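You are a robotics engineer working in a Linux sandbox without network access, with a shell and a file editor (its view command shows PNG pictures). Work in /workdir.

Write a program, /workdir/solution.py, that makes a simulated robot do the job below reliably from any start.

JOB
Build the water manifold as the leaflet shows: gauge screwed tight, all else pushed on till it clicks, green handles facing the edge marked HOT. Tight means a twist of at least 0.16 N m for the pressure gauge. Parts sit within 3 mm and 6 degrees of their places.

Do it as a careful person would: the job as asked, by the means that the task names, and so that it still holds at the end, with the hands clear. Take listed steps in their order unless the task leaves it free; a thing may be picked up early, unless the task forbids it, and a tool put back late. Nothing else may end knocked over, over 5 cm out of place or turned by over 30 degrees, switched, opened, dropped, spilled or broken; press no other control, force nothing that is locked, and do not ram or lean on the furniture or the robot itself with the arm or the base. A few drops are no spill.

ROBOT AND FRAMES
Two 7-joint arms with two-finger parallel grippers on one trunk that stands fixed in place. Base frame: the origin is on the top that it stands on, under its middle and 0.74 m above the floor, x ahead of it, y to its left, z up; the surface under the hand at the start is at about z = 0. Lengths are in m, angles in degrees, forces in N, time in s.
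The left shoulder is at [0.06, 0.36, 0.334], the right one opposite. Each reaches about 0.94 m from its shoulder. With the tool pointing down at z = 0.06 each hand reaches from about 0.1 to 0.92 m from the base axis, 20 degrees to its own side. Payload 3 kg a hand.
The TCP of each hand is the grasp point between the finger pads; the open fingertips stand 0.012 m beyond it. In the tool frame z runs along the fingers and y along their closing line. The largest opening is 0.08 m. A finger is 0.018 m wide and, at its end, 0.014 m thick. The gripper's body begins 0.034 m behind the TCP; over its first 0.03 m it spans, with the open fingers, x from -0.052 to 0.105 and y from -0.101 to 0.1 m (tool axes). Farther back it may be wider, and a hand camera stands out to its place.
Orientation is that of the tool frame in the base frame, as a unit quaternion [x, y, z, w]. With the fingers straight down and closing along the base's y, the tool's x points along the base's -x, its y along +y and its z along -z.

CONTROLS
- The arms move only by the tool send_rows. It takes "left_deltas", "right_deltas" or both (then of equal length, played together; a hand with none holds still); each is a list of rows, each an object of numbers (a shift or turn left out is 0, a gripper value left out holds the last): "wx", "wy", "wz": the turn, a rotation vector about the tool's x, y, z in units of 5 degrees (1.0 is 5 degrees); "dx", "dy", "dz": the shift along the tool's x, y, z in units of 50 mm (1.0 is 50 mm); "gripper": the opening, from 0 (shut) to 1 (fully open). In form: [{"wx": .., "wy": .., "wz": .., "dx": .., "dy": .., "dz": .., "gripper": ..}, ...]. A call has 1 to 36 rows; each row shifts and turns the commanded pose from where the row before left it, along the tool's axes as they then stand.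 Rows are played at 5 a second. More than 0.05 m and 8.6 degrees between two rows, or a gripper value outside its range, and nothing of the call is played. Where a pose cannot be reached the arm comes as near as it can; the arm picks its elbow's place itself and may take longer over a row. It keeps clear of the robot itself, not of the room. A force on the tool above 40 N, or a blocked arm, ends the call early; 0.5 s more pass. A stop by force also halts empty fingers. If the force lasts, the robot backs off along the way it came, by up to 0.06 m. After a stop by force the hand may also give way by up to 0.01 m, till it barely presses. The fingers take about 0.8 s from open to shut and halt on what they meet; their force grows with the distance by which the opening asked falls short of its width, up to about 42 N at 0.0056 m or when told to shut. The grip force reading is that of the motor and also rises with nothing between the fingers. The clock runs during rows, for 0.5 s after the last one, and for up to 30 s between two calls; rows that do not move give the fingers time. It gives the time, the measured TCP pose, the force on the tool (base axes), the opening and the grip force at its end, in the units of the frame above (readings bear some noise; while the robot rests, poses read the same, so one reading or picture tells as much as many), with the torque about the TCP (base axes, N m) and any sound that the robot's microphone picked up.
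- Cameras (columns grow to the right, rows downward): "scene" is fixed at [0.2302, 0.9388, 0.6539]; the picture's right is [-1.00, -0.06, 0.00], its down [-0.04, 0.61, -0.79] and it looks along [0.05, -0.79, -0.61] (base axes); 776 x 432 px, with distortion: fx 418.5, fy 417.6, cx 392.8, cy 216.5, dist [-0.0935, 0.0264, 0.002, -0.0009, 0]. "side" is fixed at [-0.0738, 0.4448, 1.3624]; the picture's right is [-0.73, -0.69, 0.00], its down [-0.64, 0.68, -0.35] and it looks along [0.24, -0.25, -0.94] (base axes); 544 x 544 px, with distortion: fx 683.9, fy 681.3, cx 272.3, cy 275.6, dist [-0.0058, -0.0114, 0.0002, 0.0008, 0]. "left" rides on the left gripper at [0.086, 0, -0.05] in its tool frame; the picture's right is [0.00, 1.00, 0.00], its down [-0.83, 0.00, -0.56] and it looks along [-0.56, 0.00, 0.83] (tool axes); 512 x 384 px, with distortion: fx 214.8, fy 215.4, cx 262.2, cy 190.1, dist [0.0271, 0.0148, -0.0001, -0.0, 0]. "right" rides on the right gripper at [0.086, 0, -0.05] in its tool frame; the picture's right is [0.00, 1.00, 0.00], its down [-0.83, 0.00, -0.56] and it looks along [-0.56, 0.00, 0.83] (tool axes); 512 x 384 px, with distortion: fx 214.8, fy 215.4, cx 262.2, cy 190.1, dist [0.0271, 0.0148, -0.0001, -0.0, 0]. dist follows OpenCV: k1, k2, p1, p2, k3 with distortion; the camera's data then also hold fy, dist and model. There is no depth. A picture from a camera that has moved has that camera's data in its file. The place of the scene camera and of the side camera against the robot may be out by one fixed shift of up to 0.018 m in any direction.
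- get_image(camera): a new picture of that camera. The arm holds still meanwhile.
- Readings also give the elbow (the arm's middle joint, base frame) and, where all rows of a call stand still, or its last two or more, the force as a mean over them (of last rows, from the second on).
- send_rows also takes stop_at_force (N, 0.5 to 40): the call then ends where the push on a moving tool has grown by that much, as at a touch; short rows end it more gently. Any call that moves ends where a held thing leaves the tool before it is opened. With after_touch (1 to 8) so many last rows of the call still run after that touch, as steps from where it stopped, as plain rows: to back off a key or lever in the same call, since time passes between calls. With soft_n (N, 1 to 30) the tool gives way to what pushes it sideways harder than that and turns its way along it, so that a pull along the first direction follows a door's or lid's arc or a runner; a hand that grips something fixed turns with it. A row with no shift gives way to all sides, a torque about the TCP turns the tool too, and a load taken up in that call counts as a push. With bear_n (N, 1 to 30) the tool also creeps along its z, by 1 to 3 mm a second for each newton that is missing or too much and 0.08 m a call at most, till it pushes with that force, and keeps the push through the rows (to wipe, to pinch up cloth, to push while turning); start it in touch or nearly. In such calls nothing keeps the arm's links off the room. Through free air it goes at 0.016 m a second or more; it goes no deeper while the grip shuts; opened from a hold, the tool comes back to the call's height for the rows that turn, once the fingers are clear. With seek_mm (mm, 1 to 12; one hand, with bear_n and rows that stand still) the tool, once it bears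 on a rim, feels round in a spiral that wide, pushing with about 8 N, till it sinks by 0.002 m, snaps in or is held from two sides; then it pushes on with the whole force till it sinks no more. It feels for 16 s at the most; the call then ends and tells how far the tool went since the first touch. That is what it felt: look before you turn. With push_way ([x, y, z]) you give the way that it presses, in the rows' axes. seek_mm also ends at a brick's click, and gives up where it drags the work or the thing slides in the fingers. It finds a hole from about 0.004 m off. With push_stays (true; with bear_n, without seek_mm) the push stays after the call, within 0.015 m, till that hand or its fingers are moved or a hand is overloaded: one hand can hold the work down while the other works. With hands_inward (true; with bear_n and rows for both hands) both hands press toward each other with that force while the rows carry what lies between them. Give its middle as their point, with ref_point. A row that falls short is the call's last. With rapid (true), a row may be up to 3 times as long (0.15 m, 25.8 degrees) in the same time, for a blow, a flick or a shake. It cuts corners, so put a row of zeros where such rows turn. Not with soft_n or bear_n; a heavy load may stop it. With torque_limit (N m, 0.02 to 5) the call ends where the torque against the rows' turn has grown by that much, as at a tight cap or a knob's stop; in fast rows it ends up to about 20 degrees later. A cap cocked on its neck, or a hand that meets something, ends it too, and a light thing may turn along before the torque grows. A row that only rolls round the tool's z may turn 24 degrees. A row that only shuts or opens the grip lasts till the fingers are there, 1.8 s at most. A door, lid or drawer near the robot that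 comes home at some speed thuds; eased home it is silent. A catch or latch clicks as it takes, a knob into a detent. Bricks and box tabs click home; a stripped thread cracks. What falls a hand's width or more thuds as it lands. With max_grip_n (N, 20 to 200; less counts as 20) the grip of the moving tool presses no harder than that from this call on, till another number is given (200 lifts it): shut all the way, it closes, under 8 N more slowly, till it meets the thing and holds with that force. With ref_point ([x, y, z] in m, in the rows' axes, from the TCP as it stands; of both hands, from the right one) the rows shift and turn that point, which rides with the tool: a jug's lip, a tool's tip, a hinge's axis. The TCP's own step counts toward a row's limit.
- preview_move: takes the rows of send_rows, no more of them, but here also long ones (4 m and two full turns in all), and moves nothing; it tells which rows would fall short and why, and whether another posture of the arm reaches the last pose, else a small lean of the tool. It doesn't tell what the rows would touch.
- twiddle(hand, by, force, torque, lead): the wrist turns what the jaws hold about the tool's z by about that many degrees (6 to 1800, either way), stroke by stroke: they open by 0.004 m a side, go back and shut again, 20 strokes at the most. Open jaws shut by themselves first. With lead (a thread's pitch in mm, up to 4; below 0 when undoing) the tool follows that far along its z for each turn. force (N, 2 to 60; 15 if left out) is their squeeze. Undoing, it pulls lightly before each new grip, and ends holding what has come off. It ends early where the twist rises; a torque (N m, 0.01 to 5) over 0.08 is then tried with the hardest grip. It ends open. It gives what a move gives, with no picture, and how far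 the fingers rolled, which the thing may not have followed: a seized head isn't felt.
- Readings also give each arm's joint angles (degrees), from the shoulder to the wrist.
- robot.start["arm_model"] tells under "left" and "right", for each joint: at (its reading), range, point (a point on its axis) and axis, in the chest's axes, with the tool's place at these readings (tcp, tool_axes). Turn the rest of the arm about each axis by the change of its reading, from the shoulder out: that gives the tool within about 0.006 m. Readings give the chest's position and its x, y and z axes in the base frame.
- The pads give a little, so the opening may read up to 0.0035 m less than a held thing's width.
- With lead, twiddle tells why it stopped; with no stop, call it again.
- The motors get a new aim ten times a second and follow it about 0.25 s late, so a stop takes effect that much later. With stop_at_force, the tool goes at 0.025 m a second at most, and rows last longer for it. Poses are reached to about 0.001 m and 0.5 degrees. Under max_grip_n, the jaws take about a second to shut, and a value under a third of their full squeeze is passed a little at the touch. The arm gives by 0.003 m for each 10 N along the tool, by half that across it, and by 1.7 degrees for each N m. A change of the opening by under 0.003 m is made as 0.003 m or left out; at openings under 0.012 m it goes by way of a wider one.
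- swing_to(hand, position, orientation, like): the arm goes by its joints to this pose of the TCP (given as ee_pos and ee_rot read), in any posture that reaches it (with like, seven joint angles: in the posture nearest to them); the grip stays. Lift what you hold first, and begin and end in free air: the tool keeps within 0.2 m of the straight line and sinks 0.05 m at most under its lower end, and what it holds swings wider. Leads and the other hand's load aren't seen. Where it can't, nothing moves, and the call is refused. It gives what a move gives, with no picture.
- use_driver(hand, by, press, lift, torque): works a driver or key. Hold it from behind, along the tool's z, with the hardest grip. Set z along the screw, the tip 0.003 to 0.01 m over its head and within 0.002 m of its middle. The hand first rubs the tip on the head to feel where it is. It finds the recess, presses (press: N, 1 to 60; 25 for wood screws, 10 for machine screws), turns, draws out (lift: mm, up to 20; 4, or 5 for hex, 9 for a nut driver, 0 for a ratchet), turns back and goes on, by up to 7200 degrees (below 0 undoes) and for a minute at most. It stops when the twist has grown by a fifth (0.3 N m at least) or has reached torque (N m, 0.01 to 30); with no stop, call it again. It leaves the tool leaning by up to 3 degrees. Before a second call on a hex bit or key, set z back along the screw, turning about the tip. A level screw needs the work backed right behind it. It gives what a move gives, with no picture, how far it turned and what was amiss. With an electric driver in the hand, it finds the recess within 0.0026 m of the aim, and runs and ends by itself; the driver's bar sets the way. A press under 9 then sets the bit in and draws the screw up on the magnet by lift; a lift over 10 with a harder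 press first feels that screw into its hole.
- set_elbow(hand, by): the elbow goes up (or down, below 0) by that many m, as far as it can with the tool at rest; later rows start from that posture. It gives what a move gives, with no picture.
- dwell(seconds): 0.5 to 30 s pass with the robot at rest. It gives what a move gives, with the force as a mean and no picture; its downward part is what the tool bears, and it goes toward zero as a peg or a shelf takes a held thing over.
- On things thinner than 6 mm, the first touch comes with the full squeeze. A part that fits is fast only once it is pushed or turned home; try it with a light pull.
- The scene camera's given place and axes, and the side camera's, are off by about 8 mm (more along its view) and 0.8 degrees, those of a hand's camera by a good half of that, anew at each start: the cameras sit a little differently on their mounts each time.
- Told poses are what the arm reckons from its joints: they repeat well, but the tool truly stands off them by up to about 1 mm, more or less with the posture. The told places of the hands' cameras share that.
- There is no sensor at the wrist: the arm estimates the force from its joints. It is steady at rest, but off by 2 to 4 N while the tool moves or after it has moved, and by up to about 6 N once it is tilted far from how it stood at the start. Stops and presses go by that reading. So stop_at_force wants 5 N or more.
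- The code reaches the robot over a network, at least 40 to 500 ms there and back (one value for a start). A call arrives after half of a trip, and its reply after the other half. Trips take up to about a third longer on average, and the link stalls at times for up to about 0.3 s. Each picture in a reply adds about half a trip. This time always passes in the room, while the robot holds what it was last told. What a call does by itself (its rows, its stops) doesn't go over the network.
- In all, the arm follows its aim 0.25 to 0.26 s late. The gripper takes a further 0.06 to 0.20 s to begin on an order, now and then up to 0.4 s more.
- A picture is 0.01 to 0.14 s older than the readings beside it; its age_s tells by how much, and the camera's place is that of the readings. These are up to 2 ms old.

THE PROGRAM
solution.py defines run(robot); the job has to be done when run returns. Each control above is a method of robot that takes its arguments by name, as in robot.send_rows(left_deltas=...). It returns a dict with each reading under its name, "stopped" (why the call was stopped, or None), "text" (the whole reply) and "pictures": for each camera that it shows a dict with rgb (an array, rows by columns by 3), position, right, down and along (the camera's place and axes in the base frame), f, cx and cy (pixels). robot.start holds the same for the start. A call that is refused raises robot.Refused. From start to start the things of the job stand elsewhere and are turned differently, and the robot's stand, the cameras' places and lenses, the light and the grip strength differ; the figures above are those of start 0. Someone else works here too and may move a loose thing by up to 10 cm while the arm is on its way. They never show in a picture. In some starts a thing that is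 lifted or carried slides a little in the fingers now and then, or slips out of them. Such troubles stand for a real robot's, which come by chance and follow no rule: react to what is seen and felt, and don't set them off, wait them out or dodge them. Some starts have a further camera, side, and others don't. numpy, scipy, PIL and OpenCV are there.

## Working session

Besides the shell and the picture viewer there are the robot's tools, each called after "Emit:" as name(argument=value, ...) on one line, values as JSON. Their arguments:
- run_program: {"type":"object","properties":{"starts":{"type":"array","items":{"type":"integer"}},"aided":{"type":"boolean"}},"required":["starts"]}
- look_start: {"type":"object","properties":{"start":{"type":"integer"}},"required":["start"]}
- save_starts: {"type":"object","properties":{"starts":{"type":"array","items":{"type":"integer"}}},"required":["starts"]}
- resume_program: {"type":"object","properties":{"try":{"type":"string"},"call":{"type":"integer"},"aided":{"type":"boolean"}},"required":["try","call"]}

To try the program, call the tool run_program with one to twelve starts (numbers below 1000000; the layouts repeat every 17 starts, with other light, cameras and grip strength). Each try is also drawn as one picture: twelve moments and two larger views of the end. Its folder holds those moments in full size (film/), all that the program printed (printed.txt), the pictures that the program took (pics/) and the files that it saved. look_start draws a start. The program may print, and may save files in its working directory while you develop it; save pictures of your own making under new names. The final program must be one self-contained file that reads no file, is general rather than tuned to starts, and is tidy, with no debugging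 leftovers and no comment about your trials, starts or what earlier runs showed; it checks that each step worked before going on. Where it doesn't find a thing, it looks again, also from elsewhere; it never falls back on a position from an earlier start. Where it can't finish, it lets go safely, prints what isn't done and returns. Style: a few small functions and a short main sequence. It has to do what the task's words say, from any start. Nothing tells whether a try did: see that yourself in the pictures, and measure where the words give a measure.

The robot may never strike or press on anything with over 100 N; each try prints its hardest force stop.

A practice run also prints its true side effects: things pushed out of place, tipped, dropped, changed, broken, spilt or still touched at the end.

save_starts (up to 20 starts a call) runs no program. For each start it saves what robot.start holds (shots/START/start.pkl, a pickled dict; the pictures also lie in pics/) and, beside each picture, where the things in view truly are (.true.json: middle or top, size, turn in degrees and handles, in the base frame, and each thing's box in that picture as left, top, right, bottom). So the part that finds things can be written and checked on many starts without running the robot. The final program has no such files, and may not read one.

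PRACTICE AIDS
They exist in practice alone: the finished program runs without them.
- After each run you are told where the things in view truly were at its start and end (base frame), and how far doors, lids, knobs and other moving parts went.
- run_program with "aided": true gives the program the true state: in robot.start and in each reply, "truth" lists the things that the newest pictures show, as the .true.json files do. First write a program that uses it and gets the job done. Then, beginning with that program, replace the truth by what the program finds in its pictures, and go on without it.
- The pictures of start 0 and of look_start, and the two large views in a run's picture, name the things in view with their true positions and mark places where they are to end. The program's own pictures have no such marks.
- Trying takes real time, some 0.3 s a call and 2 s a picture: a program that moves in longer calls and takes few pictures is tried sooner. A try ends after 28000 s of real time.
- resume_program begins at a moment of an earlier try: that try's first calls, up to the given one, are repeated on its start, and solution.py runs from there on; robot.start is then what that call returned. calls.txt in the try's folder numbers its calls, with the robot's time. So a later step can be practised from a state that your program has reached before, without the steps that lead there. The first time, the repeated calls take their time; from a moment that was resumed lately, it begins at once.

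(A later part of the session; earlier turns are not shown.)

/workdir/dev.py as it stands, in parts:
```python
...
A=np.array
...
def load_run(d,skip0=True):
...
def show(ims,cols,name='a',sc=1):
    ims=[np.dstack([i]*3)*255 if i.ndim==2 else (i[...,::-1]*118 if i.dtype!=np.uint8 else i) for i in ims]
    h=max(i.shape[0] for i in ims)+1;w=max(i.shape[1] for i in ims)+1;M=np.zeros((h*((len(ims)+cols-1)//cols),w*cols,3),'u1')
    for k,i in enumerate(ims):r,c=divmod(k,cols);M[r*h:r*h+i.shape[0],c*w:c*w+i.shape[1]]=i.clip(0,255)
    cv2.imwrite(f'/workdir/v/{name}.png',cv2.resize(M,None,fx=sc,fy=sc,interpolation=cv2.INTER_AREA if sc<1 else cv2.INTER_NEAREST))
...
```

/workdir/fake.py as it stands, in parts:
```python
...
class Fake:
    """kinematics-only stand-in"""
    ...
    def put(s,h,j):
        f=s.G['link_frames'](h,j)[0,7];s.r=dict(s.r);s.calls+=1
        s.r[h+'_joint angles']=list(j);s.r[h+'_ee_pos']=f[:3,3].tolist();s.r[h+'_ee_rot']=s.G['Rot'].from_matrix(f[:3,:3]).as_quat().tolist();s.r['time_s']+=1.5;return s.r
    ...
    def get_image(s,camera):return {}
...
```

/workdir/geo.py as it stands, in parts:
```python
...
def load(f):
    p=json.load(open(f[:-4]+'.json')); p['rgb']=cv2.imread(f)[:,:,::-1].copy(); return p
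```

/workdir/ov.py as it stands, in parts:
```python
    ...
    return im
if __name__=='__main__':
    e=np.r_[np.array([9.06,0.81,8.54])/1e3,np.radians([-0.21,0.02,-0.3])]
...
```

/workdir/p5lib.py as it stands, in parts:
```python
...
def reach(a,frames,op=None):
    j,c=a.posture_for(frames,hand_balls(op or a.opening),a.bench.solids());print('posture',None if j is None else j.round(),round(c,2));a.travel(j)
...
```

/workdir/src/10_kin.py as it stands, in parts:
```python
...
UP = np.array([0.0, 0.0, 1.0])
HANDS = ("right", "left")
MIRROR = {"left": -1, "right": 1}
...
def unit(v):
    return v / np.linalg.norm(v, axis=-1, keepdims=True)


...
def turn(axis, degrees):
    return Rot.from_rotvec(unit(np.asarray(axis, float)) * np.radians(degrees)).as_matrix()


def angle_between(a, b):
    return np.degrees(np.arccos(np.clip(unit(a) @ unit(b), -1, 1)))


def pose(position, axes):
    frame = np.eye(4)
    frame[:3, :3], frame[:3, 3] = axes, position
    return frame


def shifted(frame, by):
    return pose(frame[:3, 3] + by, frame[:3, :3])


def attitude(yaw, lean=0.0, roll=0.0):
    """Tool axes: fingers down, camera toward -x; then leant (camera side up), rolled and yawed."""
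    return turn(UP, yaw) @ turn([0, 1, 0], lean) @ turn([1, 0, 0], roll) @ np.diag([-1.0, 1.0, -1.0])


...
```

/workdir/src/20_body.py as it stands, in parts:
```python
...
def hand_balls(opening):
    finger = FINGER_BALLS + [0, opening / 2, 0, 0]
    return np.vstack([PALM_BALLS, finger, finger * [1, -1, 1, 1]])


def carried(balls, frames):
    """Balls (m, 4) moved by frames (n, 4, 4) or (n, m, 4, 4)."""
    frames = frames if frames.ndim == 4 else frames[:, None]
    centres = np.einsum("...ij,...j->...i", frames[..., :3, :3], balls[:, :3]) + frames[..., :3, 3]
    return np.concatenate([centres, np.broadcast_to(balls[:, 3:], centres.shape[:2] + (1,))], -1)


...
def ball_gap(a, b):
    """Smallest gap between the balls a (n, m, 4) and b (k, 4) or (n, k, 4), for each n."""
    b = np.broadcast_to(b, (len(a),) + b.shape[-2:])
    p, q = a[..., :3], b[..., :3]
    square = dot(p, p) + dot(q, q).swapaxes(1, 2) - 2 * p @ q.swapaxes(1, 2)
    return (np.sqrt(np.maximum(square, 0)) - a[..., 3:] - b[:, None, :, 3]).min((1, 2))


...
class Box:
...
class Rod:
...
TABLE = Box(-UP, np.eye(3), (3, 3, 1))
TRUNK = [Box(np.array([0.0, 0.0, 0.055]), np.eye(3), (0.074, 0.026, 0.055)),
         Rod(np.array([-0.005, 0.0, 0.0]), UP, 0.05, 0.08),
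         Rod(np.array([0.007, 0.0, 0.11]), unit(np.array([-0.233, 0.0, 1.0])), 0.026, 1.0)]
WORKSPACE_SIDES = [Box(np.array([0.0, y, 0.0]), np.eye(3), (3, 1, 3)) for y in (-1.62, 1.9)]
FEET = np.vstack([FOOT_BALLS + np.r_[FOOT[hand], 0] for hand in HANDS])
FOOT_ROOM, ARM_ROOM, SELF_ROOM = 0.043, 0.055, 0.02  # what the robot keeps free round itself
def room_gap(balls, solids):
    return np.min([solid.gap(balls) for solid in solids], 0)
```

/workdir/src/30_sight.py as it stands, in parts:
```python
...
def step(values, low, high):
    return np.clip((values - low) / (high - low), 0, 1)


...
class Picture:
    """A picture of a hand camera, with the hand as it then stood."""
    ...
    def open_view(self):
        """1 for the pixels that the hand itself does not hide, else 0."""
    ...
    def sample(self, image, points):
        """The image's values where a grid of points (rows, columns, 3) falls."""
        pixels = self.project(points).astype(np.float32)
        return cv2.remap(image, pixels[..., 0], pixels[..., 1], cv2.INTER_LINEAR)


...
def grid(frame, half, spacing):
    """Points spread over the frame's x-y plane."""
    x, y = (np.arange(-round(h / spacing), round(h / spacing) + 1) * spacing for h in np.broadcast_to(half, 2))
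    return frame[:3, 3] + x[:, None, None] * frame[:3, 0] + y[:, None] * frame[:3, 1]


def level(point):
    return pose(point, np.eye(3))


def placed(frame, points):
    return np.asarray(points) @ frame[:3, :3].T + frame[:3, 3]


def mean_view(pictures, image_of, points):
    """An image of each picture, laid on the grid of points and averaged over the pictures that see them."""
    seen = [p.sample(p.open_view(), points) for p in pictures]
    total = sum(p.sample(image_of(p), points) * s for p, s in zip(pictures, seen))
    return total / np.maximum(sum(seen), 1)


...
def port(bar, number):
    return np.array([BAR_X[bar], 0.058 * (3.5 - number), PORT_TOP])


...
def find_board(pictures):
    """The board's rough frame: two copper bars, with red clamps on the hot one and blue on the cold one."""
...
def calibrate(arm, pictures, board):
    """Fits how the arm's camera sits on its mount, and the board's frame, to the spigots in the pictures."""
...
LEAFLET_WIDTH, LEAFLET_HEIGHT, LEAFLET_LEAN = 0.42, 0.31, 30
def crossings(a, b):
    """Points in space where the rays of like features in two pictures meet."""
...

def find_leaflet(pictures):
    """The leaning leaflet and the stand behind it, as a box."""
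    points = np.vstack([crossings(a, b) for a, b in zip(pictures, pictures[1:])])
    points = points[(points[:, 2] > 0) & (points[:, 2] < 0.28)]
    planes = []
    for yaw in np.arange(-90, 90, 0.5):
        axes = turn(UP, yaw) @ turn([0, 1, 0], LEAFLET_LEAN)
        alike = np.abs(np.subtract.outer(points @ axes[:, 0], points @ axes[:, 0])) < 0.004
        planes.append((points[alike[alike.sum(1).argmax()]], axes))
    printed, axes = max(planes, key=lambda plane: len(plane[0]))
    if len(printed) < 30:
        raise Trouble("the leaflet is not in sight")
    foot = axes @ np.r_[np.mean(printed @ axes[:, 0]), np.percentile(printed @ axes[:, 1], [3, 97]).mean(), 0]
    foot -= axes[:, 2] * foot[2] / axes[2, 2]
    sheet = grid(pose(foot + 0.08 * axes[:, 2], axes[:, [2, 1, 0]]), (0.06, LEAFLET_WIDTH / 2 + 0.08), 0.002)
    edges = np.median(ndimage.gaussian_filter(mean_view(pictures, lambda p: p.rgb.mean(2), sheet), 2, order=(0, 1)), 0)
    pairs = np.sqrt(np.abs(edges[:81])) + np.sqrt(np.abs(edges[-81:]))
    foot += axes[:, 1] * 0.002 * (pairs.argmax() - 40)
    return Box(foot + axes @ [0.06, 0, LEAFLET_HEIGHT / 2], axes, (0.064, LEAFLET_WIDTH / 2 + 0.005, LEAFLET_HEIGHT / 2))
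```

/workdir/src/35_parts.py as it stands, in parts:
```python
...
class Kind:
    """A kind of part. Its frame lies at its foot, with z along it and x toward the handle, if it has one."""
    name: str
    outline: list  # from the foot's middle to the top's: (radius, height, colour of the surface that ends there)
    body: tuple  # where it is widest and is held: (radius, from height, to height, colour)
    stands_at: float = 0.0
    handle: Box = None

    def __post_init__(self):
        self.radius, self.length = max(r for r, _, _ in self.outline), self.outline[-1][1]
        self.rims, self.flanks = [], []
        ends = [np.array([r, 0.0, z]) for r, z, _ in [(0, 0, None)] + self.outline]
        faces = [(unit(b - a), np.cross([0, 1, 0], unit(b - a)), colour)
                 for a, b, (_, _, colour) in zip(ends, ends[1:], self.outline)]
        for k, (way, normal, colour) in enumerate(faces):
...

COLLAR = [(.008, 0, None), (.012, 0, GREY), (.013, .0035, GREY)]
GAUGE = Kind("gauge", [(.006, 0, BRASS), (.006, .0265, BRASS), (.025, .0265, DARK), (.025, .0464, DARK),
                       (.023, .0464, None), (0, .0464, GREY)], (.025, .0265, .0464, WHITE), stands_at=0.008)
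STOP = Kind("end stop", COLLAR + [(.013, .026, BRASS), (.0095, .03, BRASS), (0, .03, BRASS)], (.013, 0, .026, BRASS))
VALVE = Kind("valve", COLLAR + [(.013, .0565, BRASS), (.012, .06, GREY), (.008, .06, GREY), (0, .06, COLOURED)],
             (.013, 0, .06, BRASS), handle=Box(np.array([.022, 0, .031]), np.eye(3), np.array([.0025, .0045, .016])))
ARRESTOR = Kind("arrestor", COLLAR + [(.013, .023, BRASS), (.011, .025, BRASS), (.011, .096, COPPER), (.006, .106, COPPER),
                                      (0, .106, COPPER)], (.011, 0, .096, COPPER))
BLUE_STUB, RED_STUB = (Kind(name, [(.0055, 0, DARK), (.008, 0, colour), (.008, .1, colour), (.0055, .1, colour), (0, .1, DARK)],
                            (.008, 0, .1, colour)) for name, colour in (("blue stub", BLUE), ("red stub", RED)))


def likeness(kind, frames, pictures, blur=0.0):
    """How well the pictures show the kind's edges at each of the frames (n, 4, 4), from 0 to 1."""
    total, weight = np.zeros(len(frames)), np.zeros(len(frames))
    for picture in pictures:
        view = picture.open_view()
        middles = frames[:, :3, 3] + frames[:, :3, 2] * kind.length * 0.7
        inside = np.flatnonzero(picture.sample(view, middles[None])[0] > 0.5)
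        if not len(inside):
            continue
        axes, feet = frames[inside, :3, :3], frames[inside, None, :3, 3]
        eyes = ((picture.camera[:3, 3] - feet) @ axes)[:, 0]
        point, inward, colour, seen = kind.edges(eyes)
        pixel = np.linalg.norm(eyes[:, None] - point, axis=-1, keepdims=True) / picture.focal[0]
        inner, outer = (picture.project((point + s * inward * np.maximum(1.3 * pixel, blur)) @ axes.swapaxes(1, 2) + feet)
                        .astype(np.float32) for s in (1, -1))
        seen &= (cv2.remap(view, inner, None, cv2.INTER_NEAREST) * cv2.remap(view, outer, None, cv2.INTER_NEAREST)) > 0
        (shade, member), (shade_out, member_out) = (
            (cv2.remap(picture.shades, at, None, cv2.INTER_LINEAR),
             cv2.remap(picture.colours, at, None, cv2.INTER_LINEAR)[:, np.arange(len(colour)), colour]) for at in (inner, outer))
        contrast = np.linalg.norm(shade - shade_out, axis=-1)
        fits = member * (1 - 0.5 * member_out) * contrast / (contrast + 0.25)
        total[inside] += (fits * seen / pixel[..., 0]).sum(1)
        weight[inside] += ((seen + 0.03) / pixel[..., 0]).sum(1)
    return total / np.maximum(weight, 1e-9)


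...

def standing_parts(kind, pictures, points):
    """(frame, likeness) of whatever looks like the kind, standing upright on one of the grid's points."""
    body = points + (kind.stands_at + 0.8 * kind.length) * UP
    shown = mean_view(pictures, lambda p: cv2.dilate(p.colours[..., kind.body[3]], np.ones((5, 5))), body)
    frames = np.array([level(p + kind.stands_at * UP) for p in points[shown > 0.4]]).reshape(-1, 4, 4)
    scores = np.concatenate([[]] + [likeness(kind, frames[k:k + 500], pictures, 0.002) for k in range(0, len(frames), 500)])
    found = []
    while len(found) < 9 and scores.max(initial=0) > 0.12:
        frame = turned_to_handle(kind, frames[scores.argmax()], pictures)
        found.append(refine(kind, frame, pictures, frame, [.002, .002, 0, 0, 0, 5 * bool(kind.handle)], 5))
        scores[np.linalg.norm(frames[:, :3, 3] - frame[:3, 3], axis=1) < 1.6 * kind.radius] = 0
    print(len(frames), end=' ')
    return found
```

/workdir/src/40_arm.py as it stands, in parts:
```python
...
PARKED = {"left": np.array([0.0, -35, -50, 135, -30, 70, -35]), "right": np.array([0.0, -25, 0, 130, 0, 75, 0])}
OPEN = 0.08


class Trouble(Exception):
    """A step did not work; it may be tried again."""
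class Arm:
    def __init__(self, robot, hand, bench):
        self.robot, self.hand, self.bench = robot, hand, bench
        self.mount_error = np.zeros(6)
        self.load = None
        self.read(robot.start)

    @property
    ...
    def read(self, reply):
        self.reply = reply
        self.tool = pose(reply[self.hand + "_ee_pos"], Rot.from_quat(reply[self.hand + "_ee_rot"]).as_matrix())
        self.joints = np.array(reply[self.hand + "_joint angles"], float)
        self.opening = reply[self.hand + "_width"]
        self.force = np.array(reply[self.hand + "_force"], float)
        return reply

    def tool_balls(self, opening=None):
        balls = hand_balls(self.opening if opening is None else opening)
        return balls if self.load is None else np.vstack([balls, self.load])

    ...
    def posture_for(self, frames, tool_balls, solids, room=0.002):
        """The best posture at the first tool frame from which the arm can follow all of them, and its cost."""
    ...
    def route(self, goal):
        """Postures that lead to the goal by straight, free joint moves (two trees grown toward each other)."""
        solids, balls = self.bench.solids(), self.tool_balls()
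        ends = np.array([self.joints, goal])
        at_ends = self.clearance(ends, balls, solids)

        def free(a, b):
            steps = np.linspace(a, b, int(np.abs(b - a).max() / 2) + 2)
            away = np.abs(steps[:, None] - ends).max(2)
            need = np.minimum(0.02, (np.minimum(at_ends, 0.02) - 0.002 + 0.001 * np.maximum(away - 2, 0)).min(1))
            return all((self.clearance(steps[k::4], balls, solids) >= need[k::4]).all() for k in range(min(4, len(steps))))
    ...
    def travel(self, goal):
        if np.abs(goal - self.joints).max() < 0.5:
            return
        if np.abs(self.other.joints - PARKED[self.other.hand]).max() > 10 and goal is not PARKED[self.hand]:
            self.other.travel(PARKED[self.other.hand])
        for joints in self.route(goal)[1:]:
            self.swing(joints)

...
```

```bash
cd /workdir && sed -i 's/np.array(\[.0025, .0045, .016\])/np.array([.0025, .004, .015])/; /print(len(frames)/d' src/35_parts.py && python - <<'E'
s=open('src/35_parts.py').read()
s=s.replace('''    stands_at: float = 0.0
''','''    grip_at: float
    stands_at: float = 0.0
''')
a=s.index('COLLAR = ');b=s.index('def likeness')
s=s[:a]+'''COLLAR = [(.008, 0, None), (.012, 0, GREY), (.013, .0035, GREY)]
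GAUGE = Kind("gauge", [(.006, 0, BRASS), (.006, .0265, BRASS), (.025, .0265, DARK), (.025, .0464, DARK),
                       (.023, .0464, None), (0, .0464, GREY)], (.025, .0265, .0464, WHITE), 0.038, stands_at=0.008)
STOP = Kind("end stop", COLLAR + [(.013, .026, BRASS), (.0095, .03, BRASS), (0, .03, BRASS)], (.013, 0, .026, BRASS), 0.02)
VALVE = Kind("valve", COLLAR + [(.013, .0565, BRASS), (.012, .06, GREY), (.008, .06, GREY), (0, .06, COLOURED)],
             (.013, 0, .06, BRASS), 0.048, handle=Box(np.array([.022, 0, .031]), np.eye(3), np.array([.0025, .004, .015])))
ARRESTOR = Kind("arrestor", COLLAR + [(.013, .023, BRASS), (.011, .025, BRASS), (.011, .096, COPPER),
                                      (.006, .106, COPPER), (0, .106, COPPER)], (.011, 0, .096, COPPER), 0.087)
BLUE_STUB, RED_STUB = (
    Kind(name, [(.0055, 0, DARK), (.008, 0, colour), (.008, .1, colour), (.0055, .1, colour), (0, .1, DARK)],
         (.008, 0, .1, colour), 0.085) for name, colour in (("blue stub", BLUE), ("red stub", RED)))
KINDS = (GAUGE, VALVE, ARRESTOR, BLUE_STUB, RED_STUB, STOP)


@dataclass(eq=False)
class Part:
    kind: Kind
    frame: np.ndarray

    @property
    def foot(self):
        return self.frame[:3, 3]

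    def solids(self):
        body, handle = Rod(self.foot, self.frame[:3, 2], self.kind.body[0], self.kind.length), self.kind.handle
        return [body, Box(placed(self.frame, handle.centre), self.frame[:3, :3], handle.half)] if handle else [body]

    def balls(self):
        radius, handle = self.kind.radius, self.kind.handle
        balls = [(0, 0, z, radius) for z in np.linspace(radius / 2, self.kind.length - radius / 2, 7)]
        balls += [(*(handle.centre + z * UP), 0.006) for z in (-0.01, 0, 0.01)] if handle else []
        return carried(np.array(balls), self.frame[None])[0]


'''+s[b:]
open('src/35_parts.py','w').write(s)
s=open('src/40_arm.py').read()
s=s.replace('''        self.load = None
        self.read(robot.start)
''','''        self.load = None  # the part in the fingers, with its frame in the tool's
        self.board = None
        self.read(robot.start)
        camera = robot.start["pictures"][hand]
        self.lens_at = (camera["position"] - self.tool[:3, 3]) @ self.tool[:3, :3]
''')
s=s.replace("np.vstack([balls, self.load])","np.vstack([balls, self.load.balls()])")
s=s.replace("solids, balls = self.bench.solids(), self.tool_balls()","solids, balls = self.bench.solids() + [LOW_AIR], self.tool_balls()")
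s+='''
    def look(self):
        return Picture(self.robot.get_image(camera=self.hand)["pictures"][self.hand], self)

    def look_at(self, point, distance, attitudes):
        """A picture of the point, taken in the first of the attitudes (yaw, lean) that the arm can reach."""
        for yaw, lean in attitudes:
            axes = attitude(yaw * MIRROR[self.hand], lean)
            frame = pose(point - axes @ (self.lens_at + distance * SIGHT_LINE), axes)
            joints, cost = self.posture_for([frame], self.tool_balls(), self.bench.solids(), room=0.015)
            if cost < 2.6:
                self.travel(joints)
                return [self.look()]
        return []
'''
s=s.replace("OPEN = 0.08\n","OPEN = 0.08\nSIGHT_LINE = unit(np.array([-0.4, 0.0, 0.92]))  # in tool axes: the middle of what the fingers leave free to see\nLOW_AIR = Box(np.zeros(3), np.eye(3), (3, 3, 0.05))  # not travelled through, as things get moved about in it\n")
open('src/40_arm.py','w').write(s)
E
cat > src/50_bench.py <<'E'

# ---------------------------------------------------------------- the bench

@dataclass(eq=False)
class Place:
    """Where a part belongs: on which port, at what height its foot meets it, and how much deeper it is home."""
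    kind: Kind
    bar: str
    number: int
    mouth: float = PORT_TOP
    depth: float = 0.019

    def __str__(self):
        return "%s on %s port %d" % (self.kind.name, self.bar, self.number)

    def frame(self, board):
        return board @ pose(port(self.bar, self.number) * [1, 1, 0] + (self.mouth - self.depth) * UP, turn(UP, 180))


def leaflet_steps():
    valves = {"cold": (2, 3, 4), "hot": (2, 4, 5)}
    return [[Place(GAUGE, "cold", 6, depth=0.01)],
            [Place(STOP, "cold", 5), Place(STOP, "hot", 3), Place(STOP, "hot", 6)],
            *([Place(VALVE, bar, n) for n in valves[bar]] for bar in ("cold", "hot")),
            [Place(ARRESTOR, "cold", 1), Place(ARRESTOR, "hot", 1)],
            *([Place(kind, bar, n, mouth=0.12) for n in valves[bar]] for kind, bar in ((BLUE_STUB, "cold"), (RED_STUB, "hot")))]


FROM_ABOVE = [(0, 30), (0, 15), (30, 30), (-30, 30), (90, 30), (0, 0), (-90, 30), (180, 15)]
SURE = 0.26  # the likeness from which a part counts as seen


class Bench:
    """What is known of the things on the table."""

    def __init__(self, robot):
        self.arms = {hand: Arm(robot, hand, self) for hand in HANDS}
        self.steps = leaflet_steps()
        self.loose, self.fitted, self.fixtures = [], [], []
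        self.unseen = [Box(np.array([0.62, 0.15, 0.0]), np.eye(3), (0.32, 0.45, 0.27)),
                       Box(np.array([0.4, 0.15, 0.0]), np.eye(3), (0.27, 0.5, 0.11))]

    @property
    def board(self):
        return self.arms["right"].board

    def solids(self, but=None):
        parts = [solid for part in self.loose + self.fitted if part is not but for solid in part.solids()]
        return [TABLE] + TRUNK + WORKSPACE_SIDES + self.unseen + self.fixtures + parts

    def missing(self, kind):
        held = [arm.load for arm in self.arms.values() if arm.load]
        return sum(place.kind is kind for places in self.steps for place in places) - sum(p.kind is kind for p in self.loose + held)

    def survey(self):
        """Finds the leaflet and the board from high above, then the cameras' mounts and the parts from closer by."""
        right = self.arms["right"]
        high = [p for y in (-0.05, 0.1, 0.25) for p in right.look_at(np.array([0.36, y, 0]), 0.41, [(0, 15), (0, 25)])]
        board = calibrate(right, high, find_board(high))
        self.unseen[0] = find_leaflet(high)
        pictures = []
        for arm in self.arms.values():
            near = placed(board, [0, 0, PORT_TOP]) - [0, 0.05 * MIRROR[arm.hand], 0]
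            views = [p for distance, attitudes in (
                (0.2, [(0, 30), (0, 15)]), (0.17, [(90, 30), (90, 15), (60, 15)]), (0.2, [(170, 15), (150, 0)]),
                (0.17, [(-60, 15), (-60, 0), (-40, 15)])) for p in arm.look_at(near, distance, attitudes)]
            arm.board = board = calibrate(arm, views + [p for p in high if p.arm is arm], board)
            pictures += views + self.look_round(arm)
        self.fixtures = [find_leaflet(high)] + board_solids(self.board)
        self.take_stock(pictures)
        self.fixtures += [Box(part.foot * [1, 1, 0], self.board[:3, :3], (0.028, 0.028, 0.02))
                          for part in self.loose if part.kind not in (VALVE, STOP)]
        self.unseen = []

    def look_round(self, arm):
        """Pictures of the table round the board's end on the arm's side."""
        side = -MIRROR[arm.hand] * np.sign(arm.board[1, 1])
        aims = placed(arm.board, [(0.085, 0.28 * side, 0.05), (-0.115, 0.28 * side, 0.05), (-0.015, 0.37 * side, 0.05)])
        return [p for aim in aims for p in arm.look_at(aim, 0.23, FROM_ABOVE)]

    def take_stock(self, pictures):
        """Forgets the loose parts that the pictures show to be gone, and finds those that are missing."""
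        self.loose = [part for part in self.loose if not self.gone(part, pictures)]
        for kind in KINDS:
            if self.missing(kind) > 0:
                points = grid(level(WORK_AREA[0]), WORK_AREA[1], 0.003)
                taken = [self.fixtures[1]] + [part.solids()[0] for part in self.loose] + TRUNK
                free = room_gap(np.concatenate([points + 0.01 * UP, 0 * points[..., :1]], -1)[..., None, :], taken) > 0.008
                found = sorted(standing_parts(kind, pictures, points, free), key=lambda f: -f[1])
                self.loose += [Part(kind, frame) for frame, score in found[:self.missing(kind)] if score > SURE]

    def gone(self, part, pictures):
        top = placed(part.frame, [0, 0, part.kind.length])
        clear = [p for p in pictures if p.sample(p.open_view(), grid(level(top), 0.02, 0.01)).min() == 1
                 and angle_between(p.camera[:3, 3] - top, UP) < 50]
        return bool(clear) and likeness(part.kind, part.frame[None], clear, 0.0015)[0] < 0.15


def board_solids(board):
    solids = [Box(board[:3, 3], board[:3, :3], (0.11, 0.2, 0.018))]
    for bar, x in BAR_X.items():
        solids.append(Box(placed(board, [x, 0, 0.037]), board[:3, :3], (0.016, 0.18, 0.02)))
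        solids += [Rod(placed(board, port(bar, n) * [1, 1, 0]), UP, 0.0095, PORT_TOP) for n in range(1, 7)]
    return solids

E
cat > src/60_plan.py <<'E'

# ---------------------------------------------------------------- planning a move

FINGER_ROOM, HOVER = 0.008, 0.03


@dataclass
class Station:
    """A tool frame, the frame above it from which it is reached, and the arm's posture there."""
    tool: np.ndarray
    above: np.ndarray
    joints: np.ndarray
    cost: float


@dataclass
class Move:
    arm: Arm
    part: Part
    grasp: Station
    place: Place


def open_for(kind):
    return 2 * (kind.body[0] + FINGER_ROOM)


def best_station(arm, tools, rise, balls, solids, costs=None, enough=3):
    """The best of the tool frames that the arm can reach straight from above, or None."""
    costs = np.zeros(len(tools)) if costs is None else costs
    at = carried(balls, np.array(tools))
    room = np.minimum(room_gap(at, solids), ball_gap(at, FEET) - FOOT_ROOM)
    costs = costs + 150 * np.maximum(0.008 - room, 0)
    stations = []
    for k in np.argsort(costs):
        if room[k] > 0.002 and len(stations) < enough:
            track = [shifted(tools[k], h * UP) for h in np.linspace(rise, 0, 4)]
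            joints, cost = arm.posture_for(track, balls, solids)
            if joints is not None:
                stations.append(Station(tools[k], track[0], joints, cost + costs[k]))
    return min(stations, key=lambda s: s.cost, default=None)


def seat(arm, place, hold):
    """Where the tool has to be for a part, held at this frame of the tool, to sit at its place."""
    spins = [0] if place.kind.handle else np.arange(0, 360, 15)
    tools = [place.frame(arm.board) @ pose(np.zeros(3), turn(UP, spin)) @ np.linalg.inv(hold) for spin in spins]
    balls = hand_balls(open_for(place.kind))
    if place.kind is GAUGE:
        balls = np.vstack([np.c_[balls[:, :3] @ turn(UP, spin), balls[:, 3]] for spin in range(0, 360, 30)])
    costs = np.array([0.004 * angle_between(tool[:3, 0], -arm.board[:3, 0]) for tool in tools])
    return best_station(arm, tools, place.depth + HOVER, balls, arm.bench.solids(), costs)


def grasps(part):
    """Groups of tool frames that hold a standing part, with what speaks against each; a group holds it alike."""
    kind, centre = part.kind, placed(part.frame, [0, 0, part.kind.grip_at])
    facing = np.degrees(np.arctan2(-part.frame[1, 0], -part.frame[0, 0]))
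    for lean in [0] if kind is GAUGE else [0, 15, 30, -15, -30, 42, -42]:
        against = 0.015 * abs(lean) + 0.4 * (lean < 0) + 1.0 * (abs(lean) > 30)
        if kind.handle:
            for spin, cost in ((0, 0), (20, 0.8), (-20, 0.8), (35, 1.5), (-35, 1.5), (180, 3), (150, 4), (210, 4)):
                yield [pose(centre, attitude(facing + spin, lean))], against + cost
        else:
            yield [pose(centre, attitude(yaw, lean)) for yaw in range(0, 360, 10)], against


def plan(bench, parts, places):
    """The easiest move that brings one of the parts to one of the places, or None."""
    best, least = None, np.inf
    options = [(against, part, tools) for part in parts for tools, against in grasps(part)]
    seats = {}
    for against, part, tools in sorted(options, key=lambda option: option[0]):
        for arm in bench.arms.values():
            if against + 1.2 > least:
                return best
            grasp = best_station(arm, tools, lift(part.kind), hand_balls(open_for(part.kind)), bench.solids(but=part))
            if grasp is None:
                continue
            hold = np.linalg.inv(grasp.tool) @ part.frame
            for rank, place in enumerate(places):
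                key = (arm, place, tuple(np.round(hold[:3, :3 if part.kind.handle else None][:, 0 if part.kind.handle else 2:], 2).ravel()))
                if key not in seats:
                    seats[key] = seat(arm, place, hold)
                if seats[key] and against + grasp.cost + seats[key].cost + rank < least:
                    best, least = Move(arm, part, grasp, place), against + grasp.cost + seats[key].cost + rank
    return best


def lift(kind):
    return 0.07 if kind in (VALVE, STOP) else 0.055

E
python - <<'E'
s=open('/workdir/src/60_plan.py').read()
s=s.replace("key = (arm, place, tuple(np.round(hold[:3, :3 if part.kind.handle else None][:, 0 if part.kind.handle else 2:], 2).ravel()))","key = (arm, place, *np.round(hold[:3, 2], 2), *np.round(hold[:3, 0] * bool(part.kind.handle), 2))")
open('/workdir/src/60_plan.py','w').write(s)
s=open('/workdir/src/35_parts.py').read()
s=s.replace("def standing_parts(kind, pictures, points):","def standing_parts(kind, pictures, points, free):").replace("points[shown > 0.4]","points[free & (shown > 0.4)]")
open('/workdir/src/35_parts.py','w').write(s)
E
cat > tplan.py <<'E'
from dev import *
import fake,sys
def world(s):
    r=fake.Fake(s,globals());b=Bench(r);b.unseen=[]
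    for a in b.arms.values():a.board=level(A([.315,.19,0]));a.read(r.put(a.hand,PARKED[a.hand]))
    R=turn(UP,0)@turn([0,1,0],30);L=pickle.load(open('leaf.pkl','rb'))
    b.fixtures=[Box(*L[s]) if s in L else Box(A([.5,.2,0])+R@[.06,0,.155],R,(.064,.17,.155))]+board_solids(b.board)
    for t in r.start['truth']:
        k=next(k for k in KINDS if all(w in t['name'] for w in k.name.split()));R=turn(UP,t['yaw']-90)
        b.loose.append(Part(k,pose(A(t['centre'])*[1,1,0]-.0055*R[:,0]*(k is VALVE),R)))
    b.loose.append(Part(GAUGE,level(A([.37,-.195,.008]))))
    if b.missing(STOP):b.loose.append(Part(STOP,level(A([.42,.45,0]))))
    b.fixtures+=[Box(p.foot*[1,1,0],np.eye(3),(.028,.028,.02)) for p in b.loose if p.kind not in(VALVE,STOP)]
    return b
def att(T):
    R=T[:3,:3];return round(np.degrees(np.arctan2(-R[0,1],R[1,1]))),round(np.degrees(np.arcsin(R[2,0])))
if __name__=='__main__':
  for s in map(int,sys.argv[1:]):
    b=world(s);o=[];t=time.time()
    for places in b.steps:
        while places:
            parts=[p for p in b.loose if p.kind is places[0].kind];m=plan(b,parts,places)
            if m is None:
                o.append(f'FAIL {places[0]} {[(p.foot[:2]*1e3).round().tolist() for p in parts]}');b.loose.remove(parts[0]);pl=places.pop(0)
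            else:
                st=seat(m.arm,m.place,np.linalg.inv(m.grasp.tool)@m.part.frame);pl=m.place
                o.append(f'{m.arm.hand[0]}{pl.bar[0]}{pl.number}{att(m.grasp.tool)}>{att(st.tool)[0]}'.replace(' ','')+(f'[{m.grasp.cost:.1f},{st.cost:.1f}]' if max(m.grasp.cost,st.cost)>2 else ''));b.loose.remove(m.part);places.remove(pl)
            b.fitted.append(Part(pl.kind,pl.frame(b.board)))
    print(s,round(time.time()-t),' '.join(o))
E
cat > t2.py <<'E'
from dev import *
C=pickle.load(open('cal.pkl','rb'));O={}
for d in sorted(glob.glob('runs/013_start*')):
    arms,P=load_run(d)
    for h in HANDS:arms[h].mount_error=C[d][h]
    L=find_leaflet(P[:3]);O[int(d[-2:])%17]=(L.centre,L.axes,L.half);f=L.centre-L.axes@[.06,0,.155]
    a=Arm.__new__(Arm);a.hand='right';a.mount_error=np.zeros(6)
    for p in P[:3]:p.arm=a
    b=calibrate(a,P[:3],find_board(P[:3]));L2=find_leaflet(P[:3])
    print(d[-2:],f,[(f+s*.21*L.axes[:,1])[:2] for s in(-1,1)],b[:2,3],L2.centre-L.centre)
pickle.dump(O,open('leaf.pkl','wb'))
E
python t2.py; python tplan.py 0 3
```

```text
17 [0.483 0.205 0.   ] [array([ 0.452, -0.003]), array([0.514, 0.412])] [0.318 0.189] [ 0.003 -0.     0.   ]
18 [0.522 0.173 0.   ] [array([ 0.486, -0.034]), array([0.559, 0.38 ])] [0.314 0.19 ] [0.016 0.091 0.   ]
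19 [0.542 0.159 0.   ] [array([ 0.5  , -0.046]), array([0.584, 0.365])] [0.316 0.189] [-0.     0.001  0.   ]
20 [0.509 0.283 0.   ] [array([0.525, 0.074]), array([0.492, 0.492])] [0.312 0.19 ] [-0.003  0.    -0.   ]
21 [0.49  0.097 0.   ] [array([ 0.456, -0.111]), array([0.525, 0.304])] [0.311 0.197] [-0.004  0.007  0.   ]
22 [0.518 0.16  0.   ] [array([ 0.565, -0.045]), array([0.47 , 0.365])] [0.316 0.192] [0.    0.002 0.   ]
23 [0.506 0.289 0.   ] [array([0.488, 0.08 ]), array([0.525, 0.498])] [0.316 0.186] [ 0.001 -0.007 -0.   ]
24 [0.463 0.192 0.   ] [array([ 0.437, -0.017]), array([0.488, 0.4  ])] [0.309 0.191] [-0.005  0.    -0.   ]
27 [0.484 0.222 0.   ] [array([0.539, 0.019]), array([0.43 , 0.425])] [0.316 0.193] [-0.     0.006  0.   ]
32 [0.454 0.151 0.   ] [array([ 0.43 , -0.057]), array([0.477, 0.36 ])] [0.314 0.191] [-0.002  0.002  0.   ]
0 24 lc6(30,0)>-15 lc5(20,30)>50 lh6(120,-15)>1[2.3,1.5] FAIL end stop on hot port 3 [[167.0, 455.0]] lc2(12,15)>0 rc3(37,0)>20 lc4(-33,0)>-20 rh2(41,30)>20 rh4(60,30)>35 rh5(41,-15)>35 lc1(0,15)>-7 rh1(20,30)>13 lc2(50,15)>-10 lc3(50,15)>-10 lc4(50,30)>5 lh2(20,30)>-10 lh4(20,30)>-10 lh5(20,30)>-25
3 25 lc6(30,0)>-15 lc5(20,30)>50 rh3(-80,30)>19[2.1,0.7] lh6(70,15)>-16[4.2,1.1] rc2(36,0)>0 rc4(-38,0)>0 lc3(-55,15)>-20 rh2(0,30)>0 rh4(35,0)>35 lh5(-47,15)>-35 lc1(0,15)>-7 rh1(20,30)>13 lc2(50,15)>-10 lc3(50,15)>-10 lc4(50,30)>5 lh2(20,30)>-10 lh4(20,30)>-10 lh5(20,30)>-25
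```

```bash
cd /workdir && cat > t.py <<'E'
from tplan import *
for s,xy in((0,(.167,.455)),(13,None),(10,(.16,.44))):
  b=world(s);p=min((p for p in b.loose if p.kind is STOP),key=lambda p:p.foot[0]);b.loose=[q for q in b.loose if q.kind is not STOP or q is p];print(s,p.foot)
  balls=hand_balls(open_for(STOP));S=b.solids(but=p)
  for lean in(-60,-50,-42,-30,-15,0,15,30,42,50,60):
    T=A([pose(p.foot+.02*UP,attitude(y,lean)) for y in range(0,360,5)]);at=carried(balls,T);g=room_gap(at,S);f=ball_gap(at,FEET)
    o=[]
    for k in np.flatnonzero((g>0.001)&(f>.041)):
        r=''
        for h,a in b.arms.items():
            j,c=a.posture_for([shifted(T[k],z*UP) for z in np.linspace(.07,0,4)],balls,S,room=-.002)
            if j is not None:r+=f'{h[0]}{c:.1f}'
        o.append(f'{k*5}:{g[k]*1e3:.0f},{f[k]*1e3:.0f}{r}')
    if o:print(' ',lean,' '.join(o))
E
python t.py
```

```text
0 [0.167 0.455 0.   ]
13 [0.16  0.459 0.   ]
10 [0.16 0.44 0.  ]
```

```bash
cd /workdir && cat > t.py <<'E'
from tplan import *
for s in (0,13,10,14,11,7):
  b=world(s);p=min((p for p in b.loose if p.kind is STOP),key=lambda p:p.foot[0]);b.loose=[q for q in b.loose if q.kind is not STOP or q is p];print(s,p.foot)
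  balls=hand_balls(open_for(STOP));S=b.solids(but=p);o=[]
  for roll in(0,-15,15):
   for lean in(-60,-50,-42,-30,-15,0,15,30,42,50,60):
    T=A([pose(p.foot+.022*UP,attitude(y,lean,roll)) for y in range(0,360,5)]);at=carried(balls,T);g=room_gap(at,S);f=ball_gap(at,FEET)
    k=np.argmax(np.minimum(g,f-.04));o.append((round(min(g[k],f[k]-.04)*1e3),roll,lean,k*5,round(g[k]*1e3),round(f[k]*1e3)))
  print('  ',[tuple(map(int,x)) for x in sorted(o)[::-1] if x[1]==0][:4],[tuple(map(int,x)) for x in sorted(o)[::-1] if x[1]!=0][:3])
E
python t.py
```

```text
0 [0.167 0.455 0.   ]
   [(0, 0, -15, 185, 9, 40), (0, 0, -30, 195, 0, 50), (-5, 0, 30, 90, -3, 35), (-10, 0, 0, 255, 10, 30)] [(3, 15, -15, 180, 3, 43), (3, 15, -30, 255, 3, 44), (3, -15, -15, 260, 3, 48)]
13 [0.16  0.459 0.   ]
   [(1, 0, -30, 260, 1, 45), (-2, 0, -15, 260, 9, 38), (-6, 0, 30, 90, -6, 34), (-11, 0, 42, 25, -11, 40)] [(3, 15, -15, 185, 3, 44), (3, 15, -30, 255, 3, 43), (3, -15, -15, 255, 3, 44)]
10 [0.16 0.44 0.  ]
   [(-2, 0, -30, 205, 0, 38), (-8, 0, 42, 75, -6, 32), (-12, 0, -42, 205, -12, 42), (-13, 0, 60, 350, -10, 27)] [(1, 15, -30, 195, 1, 42), (-4, -15, -30, 210, 1, 36), (-6, 15, -15, 180, 3, 34)]
14 [0.145 0.455 0.   ]
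   [(-3, 0, -30, 250, 3, 37), (-11, 0, 42, 15, -11, 30), (-12, 0, -42, 195, -12, 32), (-14, 0, 60, 100, -14, 26)] [(-2, -15, -30, 260, 3, 38), (-5, 15, -30, 190, -4, 35), (-6, 15, -15, 190, 3, 34)]
11 [0.193 0.449 0.   ]
   [(5, 0, 0, 185, 10, 45), (3, 0, -15, 195, 3, 55), (1, 0, 15, 80, 9, 41), (0, 0, 30, 85, 0, 44)] [(3, 15, 30, 50, 3, 43), (3, 15, 15, 70, 3, 45), (3, 15, 0, 180, 3, 51)]
7 [0.201 0.446 0.   ]
   [(8, 0, 0, 190, 10, 48), (4, 0, 15, 75, 9, 44), (2, 0, 30, 45, 2, 42), (1, 0, 42, 335, 1, 47)] [(3, 15, 30, 55, 3, 53), (3, 15, 15, 65, 3, 46), (3, 15, 0, 185, 3, 56)]
```

```bash
cd /workdir && python - <<'E'
s=open('src/30_sight.py').read()
a=s.index('def find_leaflet');
s=s[:a]+'''def find_leaflet(row, pictures):
    """The leaning leaflet and the stand behind it, as a box: its plane from a row of pictures, its ends from all."""
    points = np.vstack([crossings(a, b) for a, b in zip(row, row[1:])])
    points = points[(points[:, 2] > 0) & (points[:, 2] < 0.28)]
    planes = []
    for yaw in np.arange(-90, 90, 0.5):
        axes = turn(UP, yaw) @ turn([0, 1, 0], LEAFLET_LEAN)
        alike = np.abs(np.subtract.outer(points @ axes[:, 0], points @ axes[:, 0])) < 0.004
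        planes.append((points[alike[alike.sum(1).argmax()]], axes))
    printed, axes = max(planes, key=lambda plane: len(plane[0]))
    if len(printed) < 30:
        raise Trouble("the leaflet is not in sight")
    foot = np.median(printed @ axes, 0) @ axes.T
    foot -= axes[:, 2] * foot[2] / axes[2, 2]
    shifts = np.linspace(-0.16, 0.16, 161)
    sheet = grid(pose(foot + 0.07 * axes[:, 2], axes[:, [2, 1, 0]]), (0.05, LEAFLET_WIDTH / 2 + 0.16), 0.002)
    light = mean_view(pictures, lambda p: np.minimum(p.rgb.mean(2), 1.3), sheet)
    edges = np.sqrt(np.abs(np.median(ndimage.gaussian_filter(light, 2, order=(0, 1)), 0)))
    covered = (np.abs(np.subtract.outer(shifts, (printed - foot) @ axes[:, 1])) < LEAFLET_WIDTH / 2).mean(1)
    foot += axes[:, 1] * shifts[np.argmax(edges[:161] + edges[-161:] + covered)]
    return Box(foot + axes @ [0.06, 0, LEAFLET_HEIGHT / 2], axes, (0.064, LEAFLET_WIDTH / 2 + 0.005, LEAFLET_HEIGHT / 2))

'''
open('src/30_sight.py','w').write(s)
s=open('src/50_bench.py').read()
s=s.replace("self.unseen[0] = find_leaflet(high)","self.unseen[0] = find_leaflet(high, high)").replace("[find_leaflet(high)] +","[find_leaflet(high, high + pictures)] +")
open('src/50_bench.py','w').write(s)
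E
cat > t2.py <<'E'
from dev import *
C=pickle.load(open('cal.pkl','rb'));O={};ims=[]
for d in sorted(glob.glob('runs/013_start*')):
    arms,P=load_run(d)
    for h in HANDS:arms[h].mount_error=C[d][h]
    L=find_leaflet(P[:3],P);O[int(d[-2:])%17]=(L.centre,L.axes,L.half);f=L.centre-L.axes@[.06,0,.155]
    im=mean_view(P,lambda p:p.rgb.mean(2),grid(pose(f+.07*L.axes[:,2],L.axes[:,[2,1,0]]),(.08,.3),.002))*.6;im[:20,[45,255]]=0;ims.append(im)
    a=Arm.__new__(Arm);a.hand='right';a.mount_error=np.zeros(6)
    for p in P[:3]:p.arm=a
    b=calibrate(a,P[:3],find_board(P[:3]));L2=find_leaflet(P[:3],P[:3])
    print(d[-2:],f,L2.centre-L.centre,end=' ')
pickle.dump(O,open('leaf.pkl','wb'));show(ims,5)
E
python t2.py
```

```text
17 [0.483 0.205 0.   ] [ 0.003 -0.002  0.   ] 18 [0.539 0.267 0.   ] [-0.001 -0.001  0.   ] 19 [ 0.541  0.157 -0.   ] [0.    0.003 0.   ] 20 [0.509 0.284 0.   ] [-0.003  0.     0.   ] 21 [0.489 0.096 0.   ] [-0.004  0.005  0.   ] 22 [0.518 0.161 0.   ] [0.    0.002 0.   ] 23 [0.506 0.289 0.   ] [ 0.002 -0.005 -0.   ] 24 [0.457 0.148 0.   ] [0.    0.046 0.   ] 27 [0.484 0.222 0.   ] [0.    0.004 0.   ] 32 [0.453 0.154 0.   ] [-0.002 -0.001  0.   ] 
```

View /workdir/v/a.png

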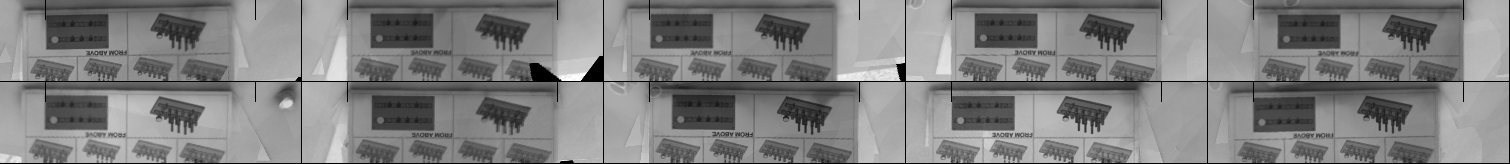

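```bash
cd /workdir && python - <<'E'
s=open('src/30_sight.py').read()
a=s.index('    shifts = np.linspace(-0.16');b=s.index('    return Box(foot + axes @ [0.06')
s=s[:a]+'''    sheet = grid(pose(foot + 0.065 * axes[:, 2], axes[:, [2, 1, 0]]), (0.065, 0.4), 0.002)
    lines = ndimage.gaussian_filter(mean_view(pictures, lambda p: p.shades[..., 1], sheet), 1, order=(2, 0))
    usual = np.median(lines[:, 150:250], 1)
    on_sheet = np.clip(unit(usual) @ unit(lines.T + 1e-6).T, 0, 0.4)
    foot += axes[:, 1] * 0.002 * (ndimage.uniform_filter1d(on_sheet, round(LEAFLET_WIDTH / 0.002)).argmax() - 200)
'''+s[b:]
open('src/30_sight.py','w').write(s)
E
python t2.py
```

```text
17 [0.461 0.057 0.   ] [0.004 0.002 0.   ] 18 [0.54  0.269 0.   ] [-0.006 -0.03   0.   ] 19 [ 0.532  0.112 -0.   ] [-0.001 -0.001  0.   ] 20 [0.509 0.286 0.   ] [-0.003  0.002  0.   ] 21 [0.49  0.098 0.   ] [-0.004  0.007  0.   ] 22 [0.529 0.114 0.   ] [0.    0.002 0.   ] 23 [0.507 0.291 0.   ] [ 0.002  0.001 -0.   ] 24 [ 0.438 -0.011  0.   ] [-0.006 -0.003  0.   ] 27 [0.496 0.18  0.   ] [0.    0.004 0.   ] 32 [0.464 0.249 0.   ] [-0.014 -0.112  0.   ] 
```

View /workdir/v/a.png

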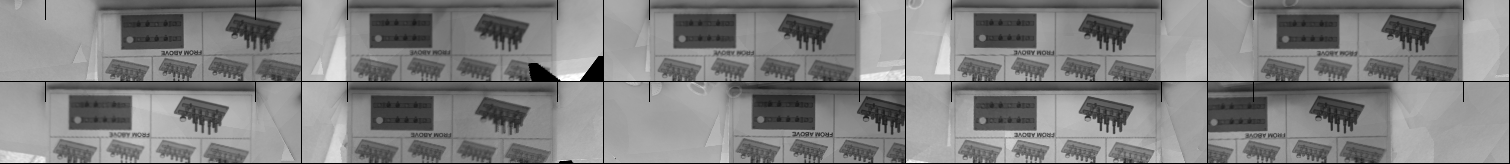

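```bash
cd /workdir && python - <<'E'
s=open('src/30_sight.py').read()
a=s.index('def find_leaflet');
s=s[:a]+'''def find_leaflet(row, pictures):
    """The leaning leaflet and the stand behind it, as a box: its plane from a row of pictures, its ends from all."""
    points = np.vstack([crossings(a, b) for a, b in zip(row, row[1:])])
    points = points[(points[:, 2] > 0) & (points[:, 2] < 0.28)]
    planes = []
    for yaw in np.arange(-90, 90, 0.25):
        axes = turn(UP, yaw) @ turn([0, 1, 0], LEAFLET_LEAN)
        alike = np.exp(-(np.subtract.outer(points @ axes[:, 0], points @ axes[:, 0]) / 0.003) ** 2)
        planes.append((alike.sum(1).max(), points[alike[alike.sum(1).argmax()] > 0.3], axes))
    _, printed, axes = max(planes, key=lambda plane: plane[0])
    if len(printed) < 30:
        raise Trouble("the leaflet is not in sight")
    foot = np.median(printed @ axes, 0) @ axes.T
    foot -= axes[:, 2] * foot[2] / axes[2, 2]
    shifts, half = np.linspace(-0.4, 0.4, 401), round(LEAFLET_WIDTH / 0.004)
    sheet = mean_view(pictures, lambda p: p.shades[..., 1], grid(pose(foot + 0.06 * axes[:, 2], axes[:, [2, 1, 0]]), (0.07, 0.4), 0.002))
    lower_edge = step(np.abs(ndimage.gaussian_filter(sheet, 1, order=(2, 0))[:18]).max(0), 0.01, 0.03)
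    sides = step(np.median(np.abs(ndimage.gaussian_filter(sheet, 1.5, order=(0, 1))[12:]), 0), 0, 0.02)
    covered = (np.abs(np.subtract.outer(shifts, (printed - foot) @ axes[:, 1])) < LEAFLET_WIDTH / 2).mean(1)
    fits = ndimage.uniform_filter1d(lower_edge, 2 * half) + covered + 0.1 * np.roll(sides, half) * np.roll(sides, -half)
    foot += axes[:, 1] * shifts[fits.argmax()]
    return Box(foot + axes @ [0.06, 0, LEAFLET_HEIGHT / 2], axes, (0.064, LEAFLET_WIDTH / 2 + 0.008, LEAFLET_HEIGHT / 2))

'''
open('src/30_sight.py','w').write(s)
E
python t2.py
```

```text
17 [0.475 0.158 0.   ] [ 0.003 -0.003 -0.   ] 18 [0.539 0.268 0.   ] [-0.001 -0.002  0.   ] 19 [0.532 0.113 0.   ] [-0.001  0.001  0.   ] 20 [0.509 0.284 0.   ] [-0.003  0.001  0.   ] 21 [0.492 0.098 0.   ] [-0.006 -0.003  0.   ] 22 [0.528 0.116 0.   ] [-0.     0.003  0.   ] 23 [0.508 0.288 0.   ] [ 0.    -0.005  0.   ] 24 [0.457 0.148 0.   ] [-0.006 -0.008  0.   ] 27 [0.496 0.18  0.   ] [ 0.002 -0.002  0.   ] 32 [0.448 0.105 0.   ] [-0.001  0.001  0.   ] 
```

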